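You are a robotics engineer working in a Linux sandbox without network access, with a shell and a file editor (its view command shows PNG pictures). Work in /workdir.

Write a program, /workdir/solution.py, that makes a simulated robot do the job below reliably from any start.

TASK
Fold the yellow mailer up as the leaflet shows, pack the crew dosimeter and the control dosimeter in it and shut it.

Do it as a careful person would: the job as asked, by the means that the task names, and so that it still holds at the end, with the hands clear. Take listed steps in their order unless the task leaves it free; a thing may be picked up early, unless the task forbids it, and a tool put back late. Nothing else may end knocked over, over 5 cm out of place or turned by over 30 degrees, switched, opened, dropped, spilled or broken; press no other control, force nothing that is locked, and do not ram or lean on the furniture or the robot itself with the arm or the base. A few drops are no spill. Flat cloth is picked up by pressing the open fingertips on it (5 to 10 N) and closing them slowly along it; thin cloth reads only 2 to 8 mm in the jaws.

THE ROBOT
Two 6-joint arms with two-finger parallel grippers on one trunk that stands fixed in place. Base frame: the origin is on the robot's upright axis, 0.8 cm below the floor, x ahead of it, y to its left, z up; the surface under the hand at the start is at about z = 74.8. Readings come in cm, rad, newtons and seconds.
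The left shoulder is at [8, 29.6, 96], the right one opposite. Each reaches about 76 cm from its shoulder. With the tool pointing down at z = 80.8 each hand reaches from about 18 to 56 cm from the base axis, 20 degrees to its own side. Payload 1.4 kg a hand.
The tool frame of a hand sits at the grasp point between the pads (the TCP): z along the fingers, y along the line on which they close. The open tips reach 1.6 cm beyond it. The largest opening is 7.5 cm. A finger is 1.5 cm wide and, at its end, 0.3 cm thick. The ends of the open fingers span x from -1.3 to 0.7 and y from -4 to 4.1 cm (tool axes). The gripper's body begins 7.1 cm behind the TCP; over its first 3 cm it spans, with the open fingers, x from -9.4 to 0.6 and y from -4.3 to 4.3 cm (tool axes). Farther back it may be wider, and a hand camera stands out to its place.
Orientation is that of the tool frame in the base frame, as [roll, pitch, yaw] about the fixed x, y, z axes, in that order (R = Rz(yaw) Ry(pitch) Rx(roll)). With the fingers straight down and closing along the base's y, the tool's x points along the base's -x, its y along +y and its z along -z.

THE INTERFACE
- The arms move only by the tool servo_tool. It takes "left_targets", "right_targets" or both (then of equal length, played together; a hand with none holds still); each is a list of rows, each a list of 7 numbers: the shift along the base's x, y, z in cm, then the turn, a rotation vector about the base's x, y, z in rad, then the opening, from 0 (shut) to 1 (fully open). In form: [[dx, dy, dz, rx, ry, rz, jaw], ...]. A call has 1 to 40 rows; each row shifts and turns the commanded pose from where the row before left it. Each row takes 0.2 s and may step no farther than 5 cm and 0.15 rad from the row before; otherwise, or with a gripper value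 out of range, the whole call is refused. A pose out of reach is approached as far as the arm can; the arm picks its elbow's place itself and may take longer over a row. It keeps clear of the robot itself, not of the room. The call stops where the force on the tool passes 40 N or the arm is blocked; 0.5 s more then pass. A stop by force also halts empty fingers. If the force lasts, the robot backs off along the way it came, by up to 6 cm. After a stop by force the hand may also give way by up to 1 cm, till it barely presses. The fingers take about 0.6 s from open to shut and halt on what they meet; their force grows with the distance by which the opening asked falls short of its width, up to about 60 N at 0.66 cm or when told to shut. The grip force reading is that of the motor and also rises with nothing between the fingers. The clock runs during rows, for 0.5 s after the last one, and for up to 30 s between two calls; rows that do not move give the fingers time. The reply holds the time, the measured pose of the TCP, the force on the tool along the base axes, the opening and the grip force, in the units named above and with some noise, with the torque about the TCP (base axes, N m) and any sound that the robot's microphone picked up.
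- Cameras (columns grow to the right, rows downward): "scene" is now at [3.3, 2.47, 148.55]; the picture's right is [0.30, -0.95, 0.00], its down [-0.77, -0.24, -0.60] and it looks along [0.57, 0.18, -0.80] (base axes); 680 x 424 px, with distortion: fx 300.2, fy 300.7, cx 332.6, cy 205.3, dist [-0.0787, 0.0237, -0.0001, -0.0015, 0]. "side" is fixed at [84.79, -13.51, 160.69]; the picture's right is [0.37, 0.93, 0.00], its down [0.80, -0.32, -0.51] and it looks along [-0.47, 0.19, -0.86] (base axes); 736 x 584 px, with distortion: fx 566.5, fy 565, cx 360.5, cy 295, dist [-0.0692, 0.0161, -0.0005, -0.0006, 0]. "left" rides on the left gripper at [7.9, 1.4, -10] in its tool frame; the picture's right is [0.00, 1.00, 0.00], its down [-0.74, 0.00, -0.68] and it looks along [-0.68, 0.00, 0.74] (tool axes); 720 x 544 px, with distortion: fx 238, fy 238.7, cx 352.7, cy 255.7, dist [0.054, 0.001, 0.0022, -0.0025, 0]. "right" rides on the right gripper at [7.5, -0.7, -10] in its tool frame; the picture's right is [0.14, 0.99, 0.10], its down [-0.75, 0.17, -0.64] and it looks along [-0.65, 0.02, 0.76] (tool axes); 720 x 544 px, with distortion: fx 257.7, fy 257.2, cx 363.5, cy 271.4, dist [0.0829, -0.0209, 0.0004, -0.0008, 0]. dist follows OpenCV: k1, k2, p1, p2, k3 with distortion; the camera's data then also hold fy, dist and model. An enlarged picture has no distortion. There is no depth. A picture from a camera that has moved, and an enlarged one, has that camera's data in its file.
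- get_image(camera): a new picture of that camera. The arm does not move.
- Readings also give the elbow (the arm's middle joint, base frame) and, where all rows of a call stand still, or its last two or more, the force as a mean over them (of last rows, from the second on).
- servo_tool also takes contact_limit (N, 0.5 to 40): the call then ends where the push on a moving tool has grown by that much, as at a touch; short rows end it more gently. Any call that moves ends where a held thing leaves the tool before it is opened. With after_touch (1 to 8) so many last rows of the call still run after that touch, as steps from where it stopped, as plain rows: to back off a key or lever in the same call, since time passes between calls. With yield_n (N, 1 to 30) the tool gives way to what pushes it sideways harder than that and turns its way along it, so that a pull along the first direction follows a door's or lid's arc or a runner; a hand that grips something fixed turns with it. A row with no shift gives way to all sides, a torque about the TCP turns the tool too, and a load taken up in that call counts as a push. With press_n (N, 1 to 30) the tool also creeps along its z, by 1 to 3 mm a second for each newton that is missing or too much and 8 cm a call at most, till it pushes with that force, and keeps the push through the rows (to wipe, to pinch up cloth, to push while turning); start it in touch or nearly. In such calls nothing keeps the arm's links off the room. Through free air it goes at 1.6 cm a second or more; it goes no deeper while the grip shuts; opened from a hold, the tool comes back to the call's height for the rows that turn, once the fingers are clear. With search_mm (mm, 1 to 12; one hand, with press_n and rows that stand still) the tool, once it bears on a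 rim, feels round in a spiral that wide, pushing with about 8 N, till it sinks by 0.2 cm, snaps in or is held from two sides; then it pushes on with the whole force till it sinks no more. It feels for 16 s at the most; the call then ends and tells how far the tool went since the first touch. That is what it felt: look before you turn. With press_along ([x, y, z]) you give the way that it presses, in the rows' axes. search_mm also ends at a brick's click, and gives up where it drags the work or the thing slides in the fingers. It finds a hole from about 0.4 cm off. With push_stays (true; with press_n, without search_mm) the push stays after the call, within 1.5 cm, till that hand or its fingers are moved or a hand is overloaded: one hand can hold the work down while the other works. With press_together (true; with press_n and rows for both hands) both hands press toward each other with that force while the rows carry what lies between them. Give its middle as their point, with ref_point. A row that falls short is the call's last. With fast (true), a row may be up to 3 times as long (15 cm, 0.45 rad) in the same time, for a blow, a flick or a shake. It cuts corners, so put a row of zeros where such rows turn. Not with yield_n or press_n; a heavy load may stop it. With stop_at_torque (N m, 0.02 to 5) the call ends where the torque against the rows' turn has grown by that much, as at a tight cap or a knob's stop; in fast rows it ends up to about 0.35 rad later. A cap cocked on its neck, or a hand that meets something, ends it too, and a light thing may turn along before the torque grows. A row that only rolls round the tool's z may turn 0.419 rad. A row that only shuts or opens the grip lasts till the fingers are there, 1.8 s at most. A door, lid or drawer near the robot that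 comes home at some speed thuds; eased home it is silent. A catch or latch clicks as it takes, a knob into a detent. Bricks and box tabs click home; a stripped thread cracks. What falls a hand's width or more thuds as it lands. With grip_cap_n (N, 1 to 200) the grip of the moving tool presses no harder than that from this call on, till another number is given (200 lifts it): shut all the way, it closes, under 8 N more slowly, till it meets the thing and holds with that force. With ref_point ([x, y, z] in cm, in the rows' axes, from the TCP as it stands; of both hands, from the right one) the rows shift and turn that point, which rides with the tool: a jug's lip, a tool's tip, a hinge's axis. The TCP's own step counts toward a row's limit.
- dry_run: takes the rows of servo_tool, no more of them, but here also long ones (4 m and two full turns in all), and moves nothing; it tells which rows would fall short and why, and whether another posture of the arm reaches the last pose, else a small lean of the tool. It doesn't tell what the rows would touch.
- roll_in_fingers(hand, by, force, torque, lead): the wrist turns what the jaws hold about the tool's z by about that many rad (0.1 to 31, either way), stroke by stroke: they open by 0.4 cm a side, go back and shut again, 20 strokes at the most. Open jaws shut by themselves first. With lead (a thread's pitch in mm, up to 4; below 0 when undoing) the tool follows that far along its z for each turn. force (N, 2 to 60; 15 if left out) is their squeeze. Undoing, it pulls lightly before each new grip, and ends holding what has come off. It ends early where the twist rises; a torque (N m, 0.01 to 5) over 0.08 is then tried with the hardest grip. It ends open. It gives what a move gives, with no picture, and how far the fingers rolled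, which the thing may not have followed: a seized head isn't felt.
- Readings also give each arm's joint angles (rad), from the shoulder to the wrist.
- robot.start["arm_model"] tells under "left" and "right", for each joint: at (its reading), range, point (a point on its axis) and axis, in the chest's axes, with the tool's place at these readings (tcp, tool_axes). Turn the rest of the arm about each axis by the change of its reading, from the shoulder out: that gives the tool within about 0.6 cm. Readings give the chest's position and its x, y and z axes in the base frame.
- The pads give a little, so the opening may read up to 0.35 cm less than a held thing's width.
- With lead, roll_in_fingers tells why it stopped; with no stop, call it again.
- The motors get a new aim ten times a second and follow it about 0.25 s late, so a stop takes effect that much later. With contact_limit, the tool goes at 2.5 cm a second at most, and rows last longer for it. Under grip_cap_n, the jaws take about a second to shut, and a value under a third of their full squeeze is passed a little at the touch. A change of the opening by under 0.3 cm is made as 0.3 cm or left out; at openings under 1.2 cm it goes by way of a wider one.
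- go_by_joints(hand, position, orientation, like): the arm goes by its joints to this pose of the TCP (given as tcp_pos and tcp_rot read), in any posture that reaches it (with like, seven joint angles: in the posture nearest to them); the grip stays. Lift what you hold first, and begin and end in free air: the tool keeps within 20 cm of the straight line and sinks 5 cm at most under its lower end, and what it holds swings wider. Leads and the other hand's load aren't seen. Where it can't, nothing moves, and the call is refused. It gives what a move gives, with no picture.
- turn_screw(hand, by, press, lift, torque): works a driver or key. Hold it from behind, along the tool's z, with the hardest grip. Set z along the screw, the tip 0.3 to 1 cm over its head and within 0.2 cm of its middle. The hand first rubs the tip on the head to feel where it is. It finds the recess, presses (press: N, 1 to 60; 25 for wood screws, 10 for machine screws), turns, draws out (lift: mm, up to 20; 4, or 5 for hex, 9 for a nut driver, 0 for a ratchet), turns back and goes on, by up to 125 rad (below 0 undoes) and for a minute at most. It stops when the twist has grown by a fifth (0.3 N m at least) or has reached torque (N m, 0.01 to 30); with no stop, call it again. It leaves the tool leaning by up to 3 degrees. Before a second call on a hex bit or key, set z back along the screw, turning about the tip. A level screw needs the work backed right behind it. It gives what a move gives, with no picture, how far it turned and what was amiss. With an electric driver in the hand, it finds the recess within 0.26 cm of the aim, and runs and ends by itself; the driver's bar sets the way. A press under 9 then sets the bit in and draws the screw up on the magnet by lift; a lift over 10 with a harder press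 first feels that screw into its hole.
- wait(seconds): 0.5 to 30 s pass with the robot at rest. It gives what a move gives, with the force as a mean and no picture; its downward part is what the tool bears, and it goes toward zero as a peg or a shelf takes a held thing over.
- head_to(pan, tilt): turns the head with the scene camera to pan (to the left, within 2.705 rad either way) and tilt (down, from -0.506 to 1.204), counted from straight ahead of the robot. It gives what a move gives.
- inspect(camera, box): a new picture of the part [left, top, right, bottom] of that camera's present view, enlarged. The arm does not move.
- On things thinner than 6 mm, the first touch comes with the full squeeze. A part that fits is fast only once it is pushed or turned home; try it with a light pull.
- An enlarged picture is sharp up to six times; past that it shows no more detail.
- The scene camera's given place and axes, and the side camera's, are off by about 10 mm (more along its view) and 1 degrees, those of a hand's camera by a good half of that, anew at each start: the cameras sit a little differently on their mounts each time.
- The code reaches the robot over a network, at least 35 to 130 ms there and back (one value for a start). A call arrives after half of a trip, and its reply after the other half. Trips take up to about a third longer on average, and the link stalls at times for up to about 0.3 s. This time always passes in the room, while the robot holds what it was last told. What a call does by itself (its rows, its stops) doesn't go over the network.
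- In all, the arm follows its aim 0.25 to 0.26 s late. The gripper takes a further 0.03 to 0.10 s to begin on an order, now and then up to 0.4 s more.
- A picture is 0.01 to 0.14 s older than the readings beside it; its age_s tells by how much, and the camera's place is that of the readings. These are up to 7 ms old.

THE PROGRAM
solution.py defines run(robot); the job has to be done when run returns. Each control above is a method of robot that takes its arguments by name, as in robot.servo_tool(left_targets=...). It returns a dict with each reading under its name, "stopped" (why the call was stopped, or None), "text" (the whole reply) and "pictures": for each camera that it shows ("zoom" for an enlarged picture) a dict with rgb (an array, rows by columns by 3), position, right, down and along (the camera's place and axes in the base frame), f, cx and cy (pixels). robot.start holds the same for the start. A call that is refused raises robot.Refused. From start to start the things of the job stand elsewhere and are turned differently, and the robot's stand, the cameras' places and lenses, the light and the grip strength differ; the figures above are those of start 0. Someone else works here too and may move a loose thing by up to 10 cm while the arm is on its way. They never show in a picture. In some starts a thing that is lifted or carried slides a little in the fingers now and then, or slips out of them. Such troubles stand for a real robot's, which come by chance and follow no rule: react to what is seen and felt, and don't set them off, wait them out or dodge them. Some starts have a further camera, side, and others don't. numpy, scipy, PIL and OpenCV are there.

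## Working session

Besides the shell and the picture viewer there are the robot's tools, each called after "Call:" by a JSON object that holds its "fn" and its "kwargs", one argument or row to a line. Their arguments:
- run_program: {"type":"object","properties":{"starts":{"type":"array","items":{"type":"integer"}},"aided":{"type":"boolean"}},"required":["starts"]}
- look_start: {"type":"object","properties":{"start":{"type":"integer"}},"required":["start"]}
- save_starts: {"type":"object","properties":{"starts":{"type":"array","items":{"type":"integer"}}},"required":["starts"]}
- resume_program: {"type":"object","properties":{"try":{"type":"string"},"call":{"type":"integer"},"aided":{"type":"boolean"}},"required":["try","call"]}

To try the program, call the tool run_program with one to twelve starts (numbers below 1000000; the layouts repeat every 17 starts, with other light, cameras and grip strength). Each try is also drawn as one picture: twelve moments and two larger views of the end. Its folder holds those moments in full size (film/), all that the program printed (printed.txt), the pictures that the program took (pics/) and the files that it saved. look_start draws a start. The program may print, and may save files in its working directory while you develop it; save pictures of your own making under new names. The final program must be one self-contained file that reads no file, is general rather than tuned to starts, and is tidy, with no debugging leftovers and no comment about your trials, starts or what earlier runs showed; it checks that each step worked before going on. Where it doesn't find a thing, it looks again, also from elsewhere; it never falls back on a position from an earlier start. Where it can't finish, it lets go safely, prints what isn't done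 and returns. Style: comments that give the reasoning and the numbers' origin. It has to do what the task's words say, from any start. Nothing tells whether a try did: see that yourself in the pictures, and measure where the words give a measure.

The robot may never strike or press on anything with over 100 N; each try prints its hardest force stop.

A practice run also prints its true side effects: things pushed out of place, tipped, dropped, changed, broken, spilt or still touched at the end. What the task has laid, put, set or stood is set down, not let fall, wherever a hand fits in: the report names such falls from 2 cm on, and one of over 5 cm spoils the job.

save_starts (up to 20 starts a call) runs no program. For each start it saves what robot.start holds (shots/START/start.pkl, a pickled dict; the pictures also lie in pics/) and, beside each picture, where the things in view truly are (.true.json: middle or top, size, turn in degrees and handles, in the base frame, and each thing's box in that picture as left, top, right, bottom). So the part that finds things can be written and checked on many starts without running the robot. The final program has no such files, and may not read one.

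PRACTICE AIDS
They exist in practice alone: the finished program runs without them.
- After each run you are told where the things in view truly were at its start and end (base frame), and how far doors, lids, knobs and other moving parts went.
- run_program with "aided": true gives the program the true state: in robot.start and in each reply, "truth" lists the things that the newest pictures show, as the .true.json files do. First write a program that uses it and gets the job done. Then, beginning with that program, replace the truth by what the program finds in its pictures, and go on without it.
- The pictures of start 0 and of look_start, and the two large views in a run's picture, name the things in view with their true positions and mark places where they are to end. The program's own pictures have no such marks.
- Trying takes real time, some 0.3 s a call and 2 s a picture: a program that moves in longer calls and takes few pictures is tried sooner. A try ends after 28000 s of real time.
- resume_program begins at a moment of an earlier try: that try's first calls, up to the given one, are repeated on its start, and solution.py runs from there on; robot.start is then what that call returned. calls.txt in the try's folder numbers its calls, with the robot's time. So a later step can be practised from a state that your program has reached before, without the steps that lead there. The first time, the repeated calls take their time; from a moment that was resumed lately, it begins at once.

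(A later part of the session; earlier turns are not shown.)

```bash
cd /workdir; ls; ls dev; cat dev/core.py
```

```text
__pycache__
dev
pics
runs
shots
solution.py
start0
aid.py
an_f.py
an_g.py
an_k.py
base.py
col.py
core.py
eyes.py
geo.py
kin.py
l2.sh
lg.sh
m.py
mk.py
model.py
old
p1.py
p2.py
see.py
steps.py
util.py
"""Folds the yellow mailer, packs both dosimeters in it and shuts it.

Lengths are in cm, forces in N and angles in degrees, except the joints' (rad).
A hand, and the mailer's end that it works on, is named by a sign s: +1 right, -1 left.
"""
from collections import namedtuple
from itertools import product

import cv2
import numpy as np
from scipy.optimize import least_squares
from scipy.spatial.transform import Rotation

X, Y, Z = np.eye(3)
SIDES = (-1, 1)
HAND = {-1: 'left', 1: 'right'}


class Failed(Exception):
    """A step did not work."""


def unit(v):
    return np.asarray(v, float) / np.linalg.norm(v)


def sind(a):
    return np.sin(np.radians(a))


def cosd(a):
    return np.cos(np.radians(a))


def wrap(a):
    return (a + 180) % 360 - 180


def turn(rotvec):
    return cv2.Rodrigues(np.asarray(rotvec, float))[0]


def rotvec(R):
    return Rotation.from_matrix(R).as_rotvec()


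def rot(axis, degrees):
    return turn(unit(axis) * np.radians(degrees))


# ---------------------------------------------------------------- the arms

# Links and joint ranges are those of robot.start['arm_model'].
UPPER, FORE, KINK, WRIST, ASIDE, TOOL = 26.4, 25.22, 0.240, 7.39, 4.4, 16.63
RANGE = np.array([[-2.583, 3.019], [-1.536, 2.059], [0.035, 3.054],
                  [-1.536, 1.536], [0.035, 3.107], [-2.059, 2.059]])
STIFFNESS = np.array([80, 80, 80, 10, 10, 10.])  # N m for each rad that a joint lags its command
TIP = 1.6  # from the TCP to the fingertips

# Where the TCP is to be, how wide the jaws are, and with what force the fingertips push there.
Aim = namedtuple('Aim', 'pos rot gap push', defaults=(0., np.zeros(3)))


def shoulder(s):
    return np.array([6., -30. * s, 96.])


def joints_for(s, pos, R):
    """The joint angles for a pose of the TCP, or None where it is too far."""
    x, _, z = R.T
    wrist = pos - ASIDE * x - TOOL * z - shoulder(s)
    out = unit(wrist * [1, 1, 0])
    across = np.cross(Z, out)
    link = unit(z - across * (z @ across))
    r, h = (wrist - WRIST * link) @ out - 2, (wrist - WRIST * link)[2]
    span = np.hypot(r, h)
    if not 3 < span < UPPER + FORE:
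        return None
    upper = np.arctan2(h, r) + np.arccos((UPPER ** 2 + span ** 2 - FORE ** 2) / (2 * UPPER * span))
    fore = np.arctan2(h - UPPER * np.sin(upper), r - UPPER * np.cos(upper))
    bend = (fore - np.arctan2(link[2], link @ out) - KINK + np.pi) % (2 * np.pi) - np.pi
    x0 = np.cross(across, link)
    return np.array([s * np.arctan2(out[1], out[0]), np.pi / 2 - upper, upper - fore + KINK, bend,
                     np.pi / 2 - s * np.arcsin(z @ across), s * np.arctan2(np.cross(x0, x) @ z, x0 @ x)])


def arm_at(s, q):
    """The TCP's pose, the Jacobian and the joints' places for these joint angles."""
    out = np.array([np.cos(q[0]), s * np.sin(q[0]), 0])
    across = np.cross(Z, out)
    slopes = np.pi / 2 - np.cumsum([q[1], q[2] - KINK, q[3] + KINK])
    upper, fore, link = (np.cos(a) * out + np.sin(a) * Z for a in slopes)
    places = np.cumsum([shoulder(s), 2 * out, UPPER * upper, FORE * fore, WRIST * link, 0 * Z], axis=0)
    x0 = np.cross(across, link)
    z = np.sin(q[4]) * link + s * np.cos(q[4]) * across
    x = np.cos(q[5]) * x0 + s * np.sin(q[5]) * np.cross(z, x0)
    pos = places[-1] + ASIDE * x + TOOL * z
    axes = np.array([s * Z, across, across, across, s * x0, s * z])
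    return pos, np.c_[x, np.cross(z, x), z], np.r_[np.cross(axes, pos - places).T, axes.T], places


def leeway(s, aim):
    """How far (rad) the joint nearest to its end is from it; below 0 out of reach."""
    q = joints_for(s, aim.pos, aim.rot)
    return -1 if q is None else min(np.minimum(q - RANGE[:, 0], RANGE[:, 1] - q).min(), q[2] - KINK)


def sag(q):
    """Elbow and wrist bend past their motors, by up to 0.9 and 0.7 degrees, as the weight beyond reaches out."""
    return np.radians([0, 0, 0.9 * np.sin(q[1] + q[2] - KINK), 0.7 * np.sin(q[1] + q[2] + q[3]), 0, 0])


class Rig:
    """The two arms, moved and read in true poses: the joints' offsets are taken out both ways."""

    def __init__(self, robot):
        self.robot, self.reply = robot, robot.start
        self.offsets = {s: np.zeros(6) for s in SIDES}
        self.sent = {s: self.reading(s) for s in SIDES}
        self.aim = {s: self.pose(s) for s in SIDES}

    def reading(self, s):
        R = Rotation.from_euler('xyz', self.reply[HAND[s] + '_tcp_rot']).as_matrix()
        gap = float(np.clip(self.reply[HAND[s] + '_finger_gap'], 0, 7.5))
        return Aim(np.array(self.reply[HAND[s] + '_tcp_pos'], float), R, gap)

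    def joints(self, s):
        q = joints_for(s, *self.reading(s)[:2])
        if q is None:
            raise Failed(f'the {HAND[s]} arm is at the end of its reach')
        return q + self.offsets[s] + sag(q)

    def pose(self, s):
        return Aim(*arm_at(s, self.joints(s))[:2], self.reading(s).gap)

    def tip(self, s):
        pose = self.pose(s)
        return pose.pos + TIP * pose.rot[:, 2]

    def force(self, s):
        return np.array(self.reply[HAND[s] + '_contact_force'], float)

    def command(self, s, aim):
        """The joints are springs, so a push is asked for by commanding each past its place by torque / stiffness."""
        q = joints_for(s, aim.pos, aim.rot)
        if q is None:
            raise Failed(f'a place is out of the {HAND[s]} hand\'s reach')
        torque = arm_at(s, q)[2].T @ np.r_[aim.push, np.cross(TIP * aim.rot[:, 2], aim.push)] / 100
        return Aim(*arm_at(s, q - self.offsets[s] - sag(q) + torque / STIFFNESS)[:2], aim.gap)

    def move(self, paths, speed=12, hold=0., **options):
        """Takes each hand through its aims, the hands in step, at speed cm/s; then stays for hold seconds."""
        paths = {s: [path] if isinstance(path, Aim) else path for s, path in paths.items()}
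        track = {s: [self.sent[s]] for s in paths}
        for i in range(max(map(len, paths.values()))):
            legs = {s: (track[s][-1], self.command(s, path[min(i, len(path) - 1)])) for s, path in paths.items()}
            turns = {s: rotvec(b.rot @ a.rot.T) for s, (a, b) in legs.items()}
            n = 1 + int(max(max(np.linalg.norm(b.pos - a.pos) / (0.2 * speed), np.linalg.norm(turns[s]) / 0.13,
                                abs(b.gap - a.gap) / 2.3) for s, (a, b) in legs.items()))
            for s, (a, b) in legs.items():
                track[s] += [Aim(a.pos + t * (b.pos - a.pos), turn(t * turns[s]) @ a.rot, a.gap + t * (b.gap - a.gap))
                             for t in np.arange(1, n + 1) / n]
        for poses in track.values():
            poses += poses[-1:] * round(hold / 0.2)
        for first in range(0, len(poses) - 1, 40):
            parts = {s: poses[first:first + 41] for s, poses in track.items()}
            rows = {HAND[s] + '_targets': [np.r_[b.pos - a.pos, rotvec(b.rot @ a.rot.T), np.clip(b.gap / 7.5, 0, 1)].tolist()
                                           for a, b in zip(part, part[1:])] for s, part in parts.items()}
            self.reply = self.robot.servo_tool(**rows, **options)
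            self.sent.update({s: part[-1] for s, part in parts.items()})
            stopped = self.reply['stopped']
            if stopped or 'out of reach' in self.reply['text']:
                # The robot then counts further rows from where the hands really are.
                for s in SIDES if stopped else paths:
                    self.sent[s] = self.reading(s)._replace(gap=self.sent[s].gap)
                    self.aim[s] = self.pose(s)._replace(gap=self.sent[s].gap)
                raise Failed(f'a move fell short ({stopped or "out of reach"})')
        self.aim.update({s: path[-1] for s, path in paths.items()})

    def wait(self, seconds):
        self.reply = self.robot.wait(seconds=seconds)
```

```bash
cd /workdir; cat dev/see.py; cat dev/eyes.py
```

```text
# ---------------------------------------------------------------- the mailer's shape

def blank(L, W, H):
    """The flat blank of a mailer L long, W deep and H high, in the proportions that its pictures show.

    x runs to the mailer's right and y toward its lid, from the middle of its floor. Each panel
    has the panel that it hangs on, a point on that crease, the way out from there, and its outline.
    """
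    def both(half):
        return half + [(-x, y) for x, y in half[::-1]]

    a, b, c = L / 2, W / 2, L / 2 - 0.82
    lid, tuck = b + H, b + H + W - 0.2
    end, ear = tuck + H - 0.55, 0.46 * W
    corner = [(a - 3.47 + 2.2 * cosd(t), end - 2.2 + 2.2 * sind(t)) for t in (0, 22, 45, 68, 90)]
    notch = [(1.1 * sind(t), -lid + 1.1 * cosd(t)) for t in (18, 54, 90)]
    panels = {'floor': (None, (0, 0), (0, 1), both([(a, -b), (a, b)])),
              'front': ('floor', (0, -b), (0, -1), both(notch + [(a - .22, -lid), (a - .22, -b)])),
              'back': ('floor', (0, b), (0, 1), both([(a - .22, b), (a - .22, lid)])),
              'lid': ('back', (0, lid), (0, 1), both([(c, lid), (c, tuck)])),
              'tuck': ('lid', (0, tuck), (0, 1), both([(a - 1.27, tuck)] + corner))}
    ears = [(0, .25), (ear - .4, .25), (ear, .65), (ear, .65 * H), (.55 * ear, H - .35), (0, H - .2)]
    wing = [(0, .15), (.325, .06 * W), (.53, .125 * W), (.735, .235 * W), (1, .44 * W), (1, W - 2.3), (0, W - .65)]
    for s in SIDES:
        for name, parent, x0, outline in (
                ('front ear', 'front', a - .22, [(x, -b - y) for x, y in ears]),
                ('back ear', 'back', a - .22, [(x, b + y) for x, y in ears]),
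                ('wing', 'lid', c, [(x * (H - .85), lid + y) for x, y in wing]),
                ('outer', 'floor', a, [(0, -b), (H, -b), (H, b), (0, b)]),
                ('top', ('outer', s), a + H, [(0, .2 - b), (.52, .2 - b), (.52, b - .2), (0, b - .2)]),
                ('inner', ('top', s), a + H + .52, [(0, .25 - b), (H - .1, .58 - b), (H - .1, b - .58), (0, b - .25)])):
            panels[name, s] = (parent, (s * x0, 0), (s, 0), [(s * (x0 + x), y) for x, y in outline])
    return panels


def corners(state):
    """Each panel's corners in the base frame. The state holds the sizes L, W, H, the floor's place x, y, z, its
    yaw, its tilt about the back crease, and under each panel's name the angle by which that one is folded."""
    R = rot(Z, state['yaw'])
    tilted = R @ rot(X, -state.get('tilt', 0))
    frames = {None: (tilted, [state[k] for k in 'xyz'] + (R - tilted)[:, 1] * state['W'] / 2)}
    result = {}
    for name, (parent, crease, way, outline) in blank(state['L'], state['W'], state['H']).items():
        R0, t0 = frames[parent]
        R = R0 @ rot((way[1], -way[0], 0), state[name]) if name in state else R0
        frames[name] = R, t0 + (R0 - R)[:, :2] @ crease
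        result[name] = np.array(outline) @ R[:, :2].T + frames[name][1]
    return result


# ---------------------------------------------------------------- seeing

class View:
    """A picture with its camera. The rows of axes are the picture's right, its down and the way that it looks."""

    def __init__(self, picture):
        self.rgb = np.asarray(picture['rgb'], np.uint8)
        self.pos = np.array(picture['position'], float)
        self.axes = Rotation.from_matrix([picture[k] for k in ('right', 'down', 'along')]).as_matrix()
        self.focal = np.array([picture['f'], picture.get('fy', picture['f'])])
        self.centre = np.array([picture['cx'], picture['cy']])
        self.dist = np.array(picture.get('dist', np.zeros(5)), float)
        self.size = np.array(self.rgb.shape[1::-1])
        self.hidden = np.zeros(self.rgb.shape[:2], np.uint8)
        self.doubt = (1.5, 1.5)  # cm and degrees by which the camera may be off
        # The share of red and green that blue lacks: the same on lit and on shaded card.
        red, green, blue = np.moveaxis(cv2.GaussianBlur(self.rgb.astype('f4'), (0, 0), 0.8), 2, 0)
        self.yellow = (np.minimum(red, green) - blue) / (np.minimum(red, green) + 15)

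    def shifted(self, shift):
        return self.pos + shift[:3], self.axes @ turn(np.radians(shift[3:])).T

    def project(self, points, shift=np.zeros(6)):
        """Pixels of points, and whether each is near enough to the axis (within 66 degrees) for the lens's model."""
        pos, axes = self.shifted(shift)
        x, y, z = axes @ (np.atleast_2d(points) - pos).T
        depth = np.maximum(z, 0.45 * np.hypot(x, y) + 1e-6)
        x, y = x / depth, y / depth
        k1, k2, p1, p2, k3 = self.dist
        r2 = x * x + y * y
        gain = 1 + r2 * (k1 + r2 * (k2 + r2 * k3)) + 2 * (p1 * y + p2 * x)
        return self.centre + self.focal * np.c_[x * gain + p2 * r2, y * gain + p1 * r2], z >= depth

    def sample(self, image, pixels, mode=cv2.INTER_LINEAR):
        pixels = np.clip(pixels, -9, 9999).astype('f4').reshape(len(pixels), -1, 2)
        return cv2.remap(image, pixels[..., 0], pixels[..., 1], mode).squeeze()

    def hide(self, shapes):
        """Marks what these convex shapes (the robot's parts) may cover."""
        for points in shapes:
            pixels, seen = self.project(points)
            if seen.sum() > 2:
                cv2.fillConvexPoly(self.hidden, cv2.convexHull(pixels[seen].astype('i4')), 1)
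        self.hidden = cv2.dilate(self.hidden, np.ones((9, 9)))

    def rim(self, panels):
        """Points on the card's outline against the background, as weights on its corners, with their pixels,
        their outward normals in the picture and their panels' names."""
        points = np.vstack(list(panels.values()))
        cover, found, first = np.zeros_like(self.hidden), [], 0
        for name, ring in panels.items():
            counts = 1 + (np.linalg.norm(np.roll(ring, -1, 0) - ring, axis=1) / 0.45).astype(int)
            edge = np.repeat(np.arange(len(ring)), counts)
            share = np.concatenate([(np.arange(n) + .5) / n for n in counts])[:, None]
            start, end = np.eye(len(points))[first + edge], np.eye(len(points))[first + (edge + 1) % len(ring)]
            weights = start + share * (end - start)
            pixels, seen = self.project(weights @ points)
            along = self.project((weights + 1e-3 * (end - start)) @ points)[0] - pixels
            cv2.fillPoly(cover, [np.round(self.project((weights - .5 / counts[edge, None] * (end - start)) @ points)[0]).astype('i4')], 1)
            normals = along[:, ::-1] * [-1, 1] / (np.linalg.norm(along, axis=1)[:, None] + 1e-12)
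            found.append((weights[seen], pixels[seen], normals[seen], np.full(seen.sum(), len(found))))
            first += len(ring)
        weights, pixels, normals, owners = (np.concatenate(part) for part in zip(*found))
        if len(pixels) < 2:
            return weights[:0], pixels[:0], normals[:0], owners[:0]
        near = self.sample(cover, pixels[:, None] + normals[:, None] * np.c_[[-5, -2.5, 2.5, 5]], cv2.INTER_NEAREST).astype(int)
        side = (near @ [1, 1, -1, -1] / 2).astype(int)
        keep = ((side != 0) & (self.sample(self.hidden, pixels, cv2.INTER_NEAREST) == 0)
                & (np.minimum(pixels, self.size - pixels).min(1) > 6))
        return weights[keep], pixels[keep], (normals * side[:, None])[keep], owners[keep]

    def edges(self, pixels, normals, reach):
        """Where, within reach pixels along each normal, yellow ends; and whether it does so clearly."""
        steps = np.arange(-reach - 1.5, reach + 1.6, 0.5)
        probes = np.clip(pixels[:, None] + normals[:, None] * steps[:, None], 0, self.size - 1)
        profile = self.sample(self.yellow, probes).reshape(len(pixels), -1)
        drop, steps = profile[:, :-6] - profile[:, 6:], steps[3:-3]
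        drop *= self.sample(self.hidden, probes[:, 3:-3], cv2.INTER_NEAREST).reshape(drop.shape) == 0
        best = (np.minimum(drop, 0.25 + 0.2 * drop) * (1 - 0.3 * abs(steps) / reach)).argmax(1)
        peak = drop[np.arange(len(drop)), best][:, None]
        weight = np.maximum(drop - 0.6 * peak, 1e-9) * (abs(steps - steps[best, None]) < 3)
        return pixels + normals * (weight @ steps / weight.sum(1))[:, None], peak[:, 0] > 0.13

    def support(self, state, within=1.5):
        """For each panel: on how many of its outline's points the picture agrees, and how many are in view."""
        panels = corners(state)
        _, pixels, normals, owners = self.rim(panels)
        hits = np.zeros(0, bool)
        if len(pixels):
            found, clear = self.edges(pixels, normals, within + 2)
            hits = clear & (np.linalg.norm(found - pixels, axis=1) < within)
        return {name: np.array([hits[owners == i].sum(), (owners == i).sum()]) for i, name in enumerate(panels)}


def fit(views, state, doubts, reaches):
    """Draws the model's outline onto the card's edges in the views, searching less far each round.

    doubts names the entries of the state that may change, and by about how much.
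    The cameras give way too, as far as their own doubt allows. Returns the new state and the cameras' shifts.
    """
    names = list(doubts)
    sigma = np.concatenate([list(doubts.values())] + [np.repeat(view.doubt, 3) for view in views])
    cameras = [(view.pos, view.axes) for view in views]

    def unpack(x):
        x = x * sigma
        return {**state, **{k: state.get(k, 0) + d for k, d in zip(names, x)}}, x[len(names):].reshape(-1, 6)

    def misses(points, shifts):
        return np.concatenate([np.zeros(0)] + [((views[i].project(weights @ points, shifts[i])[0] - found) * normals).sum(1)
                                               for i, weights, found, normals in matches])

    x = np.zeros(len(sigma))
    for reach in reaches:
        now, shifts = unpack(x)
        panels, matches = corners(now), []
        for i, view in enumerate(views):
            view.pos, view.axes = view.shifted(shifts[i])
            weights, pixels, normals, _ = view.rim(panels)
            if len(pixels):
                found, clear = view.edges(pixels, normals, reach)
                matches.append((i, weights[clear], found[clear], normals[clear]))
            view.pos, view.axes = cameras[i]
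        for _ in range(3):
            points = np.vstack(list(corners(unpack(x)[0]).values()))
            miss, slopes = misses(points, unpack(x)[1]), []
            for k, step in enumerate(1e-3 * np.eye(len(x))):
                now, shifts = unpack(x + step)
                slopes.append(1e3 * (misses(np.vstack(list(corners(now).values())) if k < len(names) else points, shifts) - miss))
            # Edges far from the model count less and less: they belong to something else.
            slopes, weight = np.array(slopes), 0.25 / (max(0.7, reach / 4) ** 2 + miss ** 2)
            x -= np.linalg.solve(slopes * weight @ slopes.T + np.eye(len(x)), slopes @ (weight * miss) + x)
    return unpack(x)


BEAM = 17  # the robot's own shoulder beam ends here, a hand above the table
THICK = 1.8  # a dosimeter's height
Brick = namedtuple('Brick', 'foot yaw length width')
CELL = 0.4
PLAN = np.dstack(np.meshgrid(np.arange(0, 96, CELL), np.arange(-72, 72, CELL), indexing='ij'))  # x, y of a map of the table


def from_above(view, image, z):
    """An image of the view, drawn on the map as if all in it lay at the height z."""
    points = np.c_[PLAN.reshape(-1, 2), np.full(PLAN.size // 2, z)]
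    return view.sample(image, view.project(points)[0].reshape(PLAN.shape))


def footprint(state):
    """The cells of the map that the card covers."""
    cover = np.zeros(PLAN.shape[:2], np.uint8)
    for ring in corners(state).values():
        cv2.fillPoly(cover, [np.round((ring[:, :2] - PLAN[0, 0])[:, ::-1] / CELL).astype('i4')], 1)
    return cover


def find_blank(view, z):
    """Slides and turns a blank of middling size over the map till it covers most yellow and least else."""
    yellow = from_above(view, view.yellow, z)
    card = np.sort(yellow.ravel())[-int(400 / CELL ** 2)]  # half the blank's area is yellower than this
    votes = np.clip((yellow / card - 0.7) * 6, -1, 1).astype('f4')
    guesses = []
    for yaw in range(-180, 180, 6):
        state = dict(L=17.2, W=11.9, H=5.2, x=48., y=0., z=z, yaw=yaw)
        stencil = footprint(state)[40:200, 100:260].astype('f4')
        stencil -= 0.7 * cv2.GaussianBlur(stencil, (0, 0), 5) * (stencil == 0)
        score = cv2.filter2D(votes, -1, stencil, borderType=cv2.BORDER_CONSTANT)
        x, y = PLAN[np.unravel_index(score.argmax(), score.shape)]
        guesses.append((score.max(), {**state, 'x': x, 'y': y}))
    peaks = [g for g, a, b in zip(guesses, guesses[1:] + guesses, guesses[-1:] + guesses) if g[0] >= max(a[0], b[0])]
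    return [state for _, state in sorted(peaks, key=lambda g: -g[0])[:4]]


def find_table(view, state):
    """The bare table on the map: the even surface that borders on the blank, out to the first sharp edges."""
    shade = np.log(cv2.GaussianBlur(view.rgb.astype('f4'), (0, 0), 1.2) + 10)
    slope = from_above(view, np.hypot(*np.gradient(shade, axis=(0, 1))).max(2), state['z'])
    shade, cover = from_above(view, shade, state['z']), footprint(state)
    free = (cover == 0) & (PLAN[..., 0] > BEAM + 3) & (shade[..., 0] > 0)
    border = free & (cv2.dilate(cover, np.ones((19, 19))) > 0)
    even = free & (slope < max(0.018, 2.5 * np.percentile(slope[border], 25)))
    labels = cv2.connectedComponents(cv2.erode(even.astype(np.uint8), np.ones((5, 5))), connectivity=4)[1]
    names, counts = np.unique(labels[border & (labels > 0)], return_counts=True)
    if not len(names):
        raise Failed('the table is not seen')
    usual = np.median(shade[labels == names[counts.argmax()]], axis=0)
    alike = [k for k in names if abs(np.median(shade[labels == k], axis=0) - usual).max() < 0.3]
    return cv2.dilate(np.isin(labels, alike).astype(np.uint8), np.ones((9, 9)))


def find_dosimeter(view, name, table, card_hue):
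    """The orange (crew) or the blue (control) dosimeter, on a table at that height; None if it is not in the view."""
    red, green, blue = np.moveaxis(cv2.GaussianBlur(view.rgb.astype('f4'), (0, 0), 0.7) + 8, 2, 0)
    if name == 'crew':  # in any light its green / red is about 0.7 of the card's
        colour = np.minimum(0.85 - green / red / card_hue, 0.6 - blue / red)
    else:
        colour = np.minimum(0.62 - red / blue, 0.85 - green / blue)
    found = []
    for ring in cv2.findContours((colour > 0).astype(np.uint8), cv2.RETR_EXTERNAL, cv2.CHAIN_APPROX_NONE)[0]:
        rays = np.c_[cv2.undistortPoints((ring - view.centre) / view.focal, np.eye(3), view.dist)[:, 0], np.ones(len(ring))] @ view.axes
        if len(ring) < 30 or rays[:, 2].max() > -0.2:
            continue
        # Cast on the plane through its middle, a brick's outline is its plan, smeared evenly along the line of sight.
        flat = (view.pos + rays * (table + THICK / 2 - view.pos[2]) / rays[:, 2:])[:, :2].astype('f4')
        middle, sides, yaw = cv2.minAreaRect(flat)
        smear = rot(Z, -yaw) @ rays.mean(0) * THICK / rays[:, 2].mean()
        a, b = np.array(sides) - abs(smear[:2])
        inside = cv2.drawContours(np.zeros(colour.shape, np.uint8), [ring], 0, 1, -1) > 0
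        if 6 < max(a, b) < 11 and 3 < min(a, b) < 6.6 and cv2.contourArea(flat) > 0.7 * np.prod(sides):
            found.append((np.percentile(colour[inside], 70), Brick(np.array([*middle, table]), yaw + 90 * (b > a), max(a, b), min(a, b))))
    strength, brick = max(found, key=lambda f: f[0], default=(0, None))
    return brick if strength > 0.07 else None

def hand_shapes(s, q, gap):
    """Convex lumps of points that hold an arm's fingers, palm, motor, camera and links."""
    pos, R, _, places = arm_at(s, q)
    lumps = [[(x, side * (gap / 2 + y), z) for x, z, thick in ((.7, 1.7, .3), (-.6, 1.7, .3), (.7, -1, .8), (.7, -6, 2.7), (-9, -6, 2.7))
              for y in (0, thick)] for side in SIDES]
    lumps += [list(product((-10, -5, .8), (-5, 0, 5), (-5.5, -9))), list(product((-8.5, -1), (-3, 3), (-9, -20))),
              list(product((-2, 10.5), (-2, 2), (-10, -13.5)))]
    cube = np.array(list(product((-4, 4), repeat=3)))
    return [pos + np.array(lump) @ R.T for lump in lumps] + [np.r_[a + cube, b + cube] for a, b in zip(places[1:4], places[2:])]


class Eyes:
    """Takes pictures whose cameras' places are corrected, and learns these corrections and the joints' offsets."""

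    def __init__(self, rig):
        self.rig, self.robot = rig, rig.robot
        self.mounts = {s: np.zeros(6) for s in SIDES}
        self.head, self.whole = np.zeros(6), None
        self.trusted = False

    def finish(self, view, own=None):
        for s in SIDES:
            view.hide(hand_shapes(s, self.rig.joints(s), self.rig.reading(s).gap)[:3 if s == own else None])
        return view

    def scene(self, point=None, radius=0):
        """The head camera's whole picture, or an enlarged one of what lies within radius of a point."""
        if point is None:
            picture = self.whole = self.robot.get_image(camera='scene')['pictures']['scene']
        else:
            whole = View(self.whole)
            middle = np.clip(whole.project(point, self.head)[0][0], 0, whole.size)
            half = radius * whole.focal / np.linalg.norm(point - whole.pos)
            box = np.r_[np.maximum(middle - half, 0), np.minimum(middle + half, whole.size)]
            picture = self.robot.inspect(camera='scene', box=box.astype(int).tolist())['pictures']['zoom']
        view = View(picture)
        view.pos, view.axes = view.shifted(self.head)
        if self.trusted:
            view.doubt = (0.1, 0.05)
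        return self.finish(view)

    def hand(self, s):
        self.rig.reply = self.robot.get_image(camera=HAND[s])
        view, read = View(self.rig.reply['pictures'][HAND[s]]), self.rig.reading(s)
        view.arm = s, self.rig.joints(s) - self.rig.offsets[s], read.rot.T @ (view.pos - read.pos), view.axes @ read.rot
        view.pos, view.axes = self.camera(view.arm, self.rig.offsets[s], self.mounts[s])
        view.doubt = (0.2, 0.4) if self.trusted else (2, 3)
        return self.finish(view, s)

    @staticmethod
    def camera(arm, offsets, mount):
        s, q, place, axes = arm
        pos, R = arm_at(s, q + offsets)[:2]
        return pos + R @ (place + mount[:3]), axes @ (R @ turn(np.radians(mount[3:]))).T

    @staticmethod
    def resect(view, state):
        """Where the camera truly stood, in the frame of the flat blank that it shows; None if that is not clear."""
        start, tries = (view.pos, view.axes), []
        for nod in (0, 0), (5, 0), (-5, 0), (0, 5), (0, -5), (7, 7), (7, -7), (-7, 7), (-7, -7):
            view.pos, view.axes = view.shifted(np.r_[0, 0, 0, nod @ view.axes[:2]])
            for reaches in (30, 22, 14), (8, 4, 2):
                view.pos, view.axes = view.shifted(fit([view], state, {}, reaches)[1][0])
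            hits, seen = sum(view.support(state).values())
            tries.append((hits, seen, view.pos, view.axes))
            view.pos, view.axes = start
            if hits > max(60, 0.75 * seen):
                break
        hits, seen, pos, axes = max(tries, key=lambda t: t[0])
        R = rot(Z, state['yaw'])
        return (R.T @ (pos - [state[k] for k in 'xyz']), axes @ R) if hits > max(60, 0.55 * seen) else None

    def calibrate(self, state, scene, sightings):
        """Finds the joints' offsets, the cameras' mounts, and the blank's true place and scale, that together explain
        where the cameras stood over the blank. scene and sightings pair views with their resections."""
        # What to expect of each unknown: the blank's x, y, z, yaw and scale, then each arm's offsets and mount.
        sigma = np.r_[3, 3, 2, 3, 0.03, np.tile(np.r_[np.radians([1, 1.5, 1.5, 2, 1.5, 1]), [0.6] * 6], 2)]

        def unpack(x):
            x = x * sigma
            R = rot(Z, state['yaw'] + x[3])
            return x, dict(zip(SIDES, x[5:].reshape(2, 2, 6))), lambda pos, axes: (
                x[:3] + [state[k] for k in 'xyz'] + (1 + x[4]) * R @ pos, axes @ R.T)

        def head(placed):
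            pos, axes = placed(*scene[1])
            return np.r_[pos - scene[0].pos, np.degrees(rotvec(axes.T @ scene[0].axes))]

        def misses(x):
            _, arms, placed = unpack(x)
            rows = [x, head(placed) / 1.5]
            for view, resection in sightings:
                (pos, axes), (true_pos, true_axes) = self.camera(view.arm, *arms[view.arm[0]]), placed(*resection)
                # Compared 15 cm ahead of the lens, where the fingertips are; the joints' play leaves 0.17 cm and 0.3 degrees.
                rows += [(pos + 15 * axes[2] - true_pos - 15 * true_axes[2]) / 0.17, np.degrees(rotvec(axes.T @ true_axes)) / 0.3]
            return np.concatenate(rows)

        x, arms, placed = unpack(least_squares(misses, np.zeros(len(sigma)), loss='soft_l1', f_scale=2.5, xtol=1e-4).x)
        for s in SIDES:
            self.rig.offsets[s], self.mounts[s] = arms[s]
        self.head = head(placed)
        return {**{k: state[k] + d for k, d in zip(('x', 'y', 'z', 'yaw'), x)}, **{k: state[k] * (1 + x[4]) for k in 'LWH'}}
```

```bash
cd /workdir/dev; cat steps.py; cat p1.py; cat mk.py
```

```text
def park(A,robot,b):
    A.go(left=([26,36,98],DOWN,0),right=([26,-36,98],DOWN,0),speed=22,tag='park')
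    robot.head_to(pan=0.,tilt=1.05)
    b.getcams()
def spots(L,W,H):
    g=np.array([(x,y,0) for x in np.arange(-18,18.1,2) for y in np.arange(-10,26,2)],float); x=abs(g[:,0]); y=g[:,1]
    return g[((x<L/2-2.5)&(y>-W/2-H+2.5)&(y<1.5*W+H-1))|((abs(y)<W/2-2)&(x<L/2+H))]
def slide(A,b,xy,yaw,flat=True):
    for _ in range(5):
        b.update(); y0=np.degrees(np.arctan2(b.M[1,0],b.M[0,0])); d=(yaw-y0+180)%360-180
        if abs(d)<5 and np.linalg.norm(b.o[:2]-xy)<1.5: return
        n=max(1,int(np.ceil(abs(d)/62)))
        piv=np.array([0,6,0.]); c0=b.o+b.M@piv; c1=np.array([*xy,b.o[2]])+rot(Z,yaw)@piv
        ts=np.linspace(0,1,7); Ms=[rot(Z,y0+d/n*t) for t in ts]; os=[c0+(c1-c0)*t-M@piv for t,M in zip(ts,Ms)]
        g=spots(b.L,b.W,b.H) if flat else np.array([[-b.L/2-3,0,0],[b.L/2+3,0,0]])
        P=np.array([o+g@M.T for o,M in zip(os,Ms)])
        ok=[np.minimum(P[...,0]-33,47-np.hypot(P[...,0]-6,P[...,1]-30*s)).min(0) for s in(1,-1)]
        sc=np.minimum(np.minimum(ok[0][:,None],ok[1][None]),((P[:,:,None,1]-P[:,None,:,1]).min(0)-14)*.7)
        i,k=np.unravel_index(sc.argmax(),sc.shape); say('slide',d,g[i],g[k],sc.max())
        pts=dict(left=P[:,i],right=P[:,k]); R=DOWN if flat else rot(Y,-30)@DOWN
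        at=lambda h,m,z:(pts[h][m]+z*Z-1.6*R[:,2],R,0)
        A.go(**{h:[at(h,0,7),at(h,0,1)] for h in HANDS},speed=20,tag='slide above')
        dr={h:unit(pts[h][-1]-pts[h][-2]) for h in HANDS}
        A.go(**{h:[at(h,0,0.2),loaded(h,at(h,0,.15),-5*Z)]+[loaded(h,at(h,m,.15),-5*Z+2*unit(pts[h][m]-pts[h][m-1])) for m in range(1,7)] for h in HANDS},speed=7,tag='slid')
        say('   tips',*[A.pose(h)[0]-at(h,6,0)[0] for h in HANDS])
        A.go(**{h:[(A.pose(h)[0],R,0),(A.pose(h)[0]+7*Z,R,0)] for h in HANDS},speed=8,tag='slide up')
def hold(A,b,s,tip,force=12,up=5,**kw):
    h=HN[s]; t=np.array([*tip,0.])
    A.go(**{h:[b.at(s,t+[0,0,up],**kw),b.at(s,t+[0,0,1.5],**kw)]},tag='hold above')
    A.go(**{h:[b.at(s,t+.3*Z,**kw),loaded(h,b.at(s,t+.3*Z,**kw),-force*Z)]},speed=4,hold=2,tag='hold')
    b.update(); b.held=(h,b.at(s,t+.3*Z,**kw))
def unhold(A,b,up=7,then=[]):
    h,(p,R,j)=b.held; p=A.pose(h)[0]
    A.go(**{h:[(p,R,j),(p+up*Z,R,j)]+then},speed=9,tag='unhold')
def tipm(A,b,s,finger):
    p,R=A.pose(HN[s]); t=p+1.6*R[:,2]+s*finger*A.last[HN[s]+'_finger_gap']/2*R[:,1]
    return (b.M.T@(t-b.o))*[s,1,1]

def ang(A,n): return A.T[n]['now']
def turned(b,pose,pivot,axis,deg):
    R=b.M@rot(axis,deg)@b.M.T; c=b.o+b.M@pivot
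    return c+R@(pose[0]-c),R@pose[1],pose[2]
def bite(A,b,s,u0,v,length,l0,l1,a1,gap=0,f0=5,f1=3,speed=10):
    """hinge at u0, flat flap"""
    h=HN[s]; N=-s*b.M[:,0]; e=np.array([u0+length,v,0]); n=-X
    at=lambda t,l:b.at(s,t,lean=l,gap=gap,finger=-1)
    A.go(**{h:[at(e-1.2*n+4*Z,l0),at(e-1.2*n+1.2*Z,l0)]},tag='edge above')
    A.go(**{h:[loaded(h,at(e-1.2*n,l0),-3*Z),loaded(h,at(e+.8*n,l0),-3*Z+3*N),loaded(h,at(e+.8*n,l0),-2.5*Z+5*N)]},speed=4,turn=.2,tag='edge push')
    t=tipm(A,b,s,-1); say('   contact',(t-e).round(2))
    arc=lambda a:t+length*((1-cosd(a))*n+sind(a)*Z)
    A.go(**{h:[loaded(h,at(arc(k*a1),l0+k*(l1-l0)),(f0+k*(f1-f0))*N+1.5*Z) for k in np.linspace(0,1,4)]},speed=speed,turn=.7,tag='edge up')
    A.go(**{h:[at(arc(a1),l1),at(e-2*n+(length*sind(a1)+1)*Z,max(l1,10))]},speed=8,tag='edge off')
    b.update()
def place1(A,b):
    sl=1 if abs(b.yaw)>90 else -1
    xc=np.clip((b.o+6*b.M[:,1])[0]-5,35,37.5)
    slide(A,b,(xc,4*sl),180 if sl>0 else 0)
    b.turn=90*sl; b.update(); return sl
def polar(u0,v,r,a,off=.3): return np.array([u0+r*cosd(a)+off*sind(a),v,.1+r*sind(a)-off*cosd(a)*(a>90)])
def long_bite(A,b,s,u0,len1,len2,v,top=24,f=4,l0=-5,ratio=.75):
    h=HN[s]; N=-s*b.M[:,0]; n=-X
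    edge=lambda a:np.array([u0+len1*cosd(a)+len2*cosd(1.4*a),v,len1*sind(a)+len2*sind(1.4*a)]); e=edge(0)
    at=lambda t,l:b.at(s,t,lean=l)
    A.go(**{h:[at(e-1.2*n+4*Z,l0),at(e-1.2*n+1.2*Z,l0)]},tag='edge above')
    A.go(**{h:[loaded(h,at(e-1.2*n,l0),-3*Z),loaded(h,at(e+.8*n,l0),-3*Z+3*N),loaded(h,at(e+.8*n,l0),-2.5*Z+5*N)]},speed=4,turn=.2,tag='edge push')
    d=tipm(A,b,s,-1)-e; say('   contact',d.round(2))
    P=[loaded(h,at(edge(a)+d,l0-1.4*a*ratio),(f+(a<1))*(cosd(a)*N-sind(a)*Z)+1.5*Z) for a in np.linspace(0,top,9)]
    A.go(**{h:P},speed=8,turn=.7,tag='edge up')
    A.go(**{h:[at(edge(top)+d+[1,0,1],l0-1.4*top*ratio),at(e-2*n+(edge(top)[2]+1)*Z,10)]},speed=8,tag='edge off')
    b.update()
def phase1(A,b,s):
    L,W,H=b.L,b.W,b.H; h=HN[s]; g=HN[-s]; t=.89*H; N=-s*b.M[:,0]
    hold(A,b,-s,(-W/2-1.5,0),lean=25,force=12,up=5)
    for k in range(5):
        long_bite(A,b,s,W/2+H,W-.2,t,0,l0=(-5,-9,-2,-12,-6)[k])
        if ang(A,'lid')>3: break
    unhold(A,b,2); hold(A,b,-s,(.5,0),lean=35,force=14,up=2)
    R=H+W-.2+t; at=lambda r,a,l,gap=0,v=0,off=0:b.at(s,polar(W/2,v,r,a,off),lean=l,gap=gap,finger=-1)
    A.go(**{h:[at(R+3,8,55,3),at(R+2,2,55,3)]},speed=10,tag='under above')
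    A.go(**{h:[loaded(h,at(R+1.2,0,55,3),-2.5*Z),loaded(h,at(R-1.6,0,55,3),-2*Z+3*N)]},speed=5,tag='under'); say('   tip',tipm(A,b,s,-1)-[W/2+R,0,0])
    A.go(**{h:[at(R-2,7,58,3),at(R-2.4,15,60,3),at(R-3.2,24,60,2)]},speed=8,tag='fork')
    r=R-3.2
    A.go(**{h:at(r,25,58)},grip_cap_n=30,hold=5,tag='pinch')
    pull=lambda a,f=3:loaded(h,at(r,a,min(58,max(8,88-a))),f*(sind(a)*Z-cosd(a)*N))
    A.go(**{h:[pull(a) for a in (35,45,55,65)]},speed=12,tag='B 65')
    A.go(**{h:[pull(a) for a in (75,85,95)]},speed=12,tag='B 95'); A.robot.wait(seconds=10)
    A.go(**{h:[pull(a,0) for a in (90,80,70,60)]},speed=14,tag='B 50')
    fr=lambda r,a,gap:b.at(-s,polar(-W/2,3,r,a,0),lean=55,gap=gap)
    unhold(A,b,2,[b.at(-s,(W/2+H+4,3,4),lean=45),fr(W+H+4,32,7.5)])
    A.go(**{h:[pull(a,0) for a in (50,40,30,20)]},speed=10,tag='seesaw')
    A.go(**{g:fr(W+2.3,32,7.5)},speed=8,tag='round F')
    A.go(**{g:fr(W+2.3,32,0)},grip_cap_n=30,hold=5,tag='pinch F')
    A.go(**{h:[at(r,18,58,2),at(R+3,20,58,2),at(R+4,18,58)]},speed=8,tag='let go')
    def wall(tilt,a):
        return b.at(-s,polar(-W/2,3,W,tilt,0)+2.3*np.array([cosd(a),0,sind(a)]),lean=90-a)
    A.go(**{g:[wall(22,42),wall(12,52),wall(3,65)]+[loaded(g,wall(0,a),-2*Z) for a in (80,95,110,122)]},speed=8,tag='F 122')
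    A.go(**{g:[loaded(g,wall(0,a),-2*Z) for a in (108,)]},speed=8,tag='F 108'); b.update()
    r=H+1.5; push=lambda a,l,f=2:loaded(h,at(r,a,l,v=3,off=.3),f*(sind(a)*N+cosd(a)*Z))
    A.go(**{h:[at(R-4,22,62,v=3),at(r+5,36,62,v=3),at(r+1.5,55,62,v=3),push(75,60,1.5)]},speed=8,tag='B 70')
    A.go(**{h:[push(90,55),push(110,45),push(130,38)],g:[loaded(g,wall(0,a),-2*Z) for a in (90,72,60)]},speed=7,tag='B 130')
    A.go(**{g:[loaded(g,wall(0,a),-2*Z) for a in (50,40)]},speed=8,tag='F 38')
    A.go(**{h:[push(145,32),push(158,30,3)]},speed=6,hold=2,tag='B over'); A.robot.wait(seconds=12)
    A.go(**{h:[push(a,l,0) for a,l in ((160,32),(140,36),(120,42),(100,50),(80,50))]+[b.at(s,(W/2+10,0,7),lean=45)]},speed=8,tag='B done')
    A.go(**{g:[loaded(g,wall(0,a),-2*Z) for a in (55,75,90)]},speed=8,tag='F 90')
#!/usr/bin/env python3
# mk.py [-r try:call] files...
import sys,pickle,glob,py_compile
a=sys.argv[1:]; extra=''
if a[0]=='-r':
    tr,call=a[1].split(':'); a=a[2:]
    d=glob.glob(f'/workdir/runs/{tr}*')[0]
    L=open(d+'/calls.txt').read().strip().split('\n')
    H=pickle.load(open(d+'/hist.pkl','rb'))
    if not call.isdigit():
        t=[h for h in H if h['tag']==call][-1]['t']
        call=min([l for l in L if 'servo' in l or 'wait' in l],key=lambda l:abs(float(l.split()[1])-t)).split()[0]
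    t=float([l for l in L if l.split()[0]==call][0].split()[1])
    h=[h for h in H if h['t']<=t+0.3][-1]
    extra='\nRESUME='+repr(dict(cmd={k:(v[0].tolist(),v[1].tolist()) for k,v in h['cmd'].items()},jaw={k:float(v) for k,v in h['jaw'].items()}))+'\n'
    print(d.split('/')[-1],'call',call,h['tag'],h['t'],t)
open('/workdir/solution.py','w').write('\n'.join(open('/workdir/dev/'+f).read() for f in a)+extra)
py_compile.compile('/workdir/solution.py',doraise=True)
```

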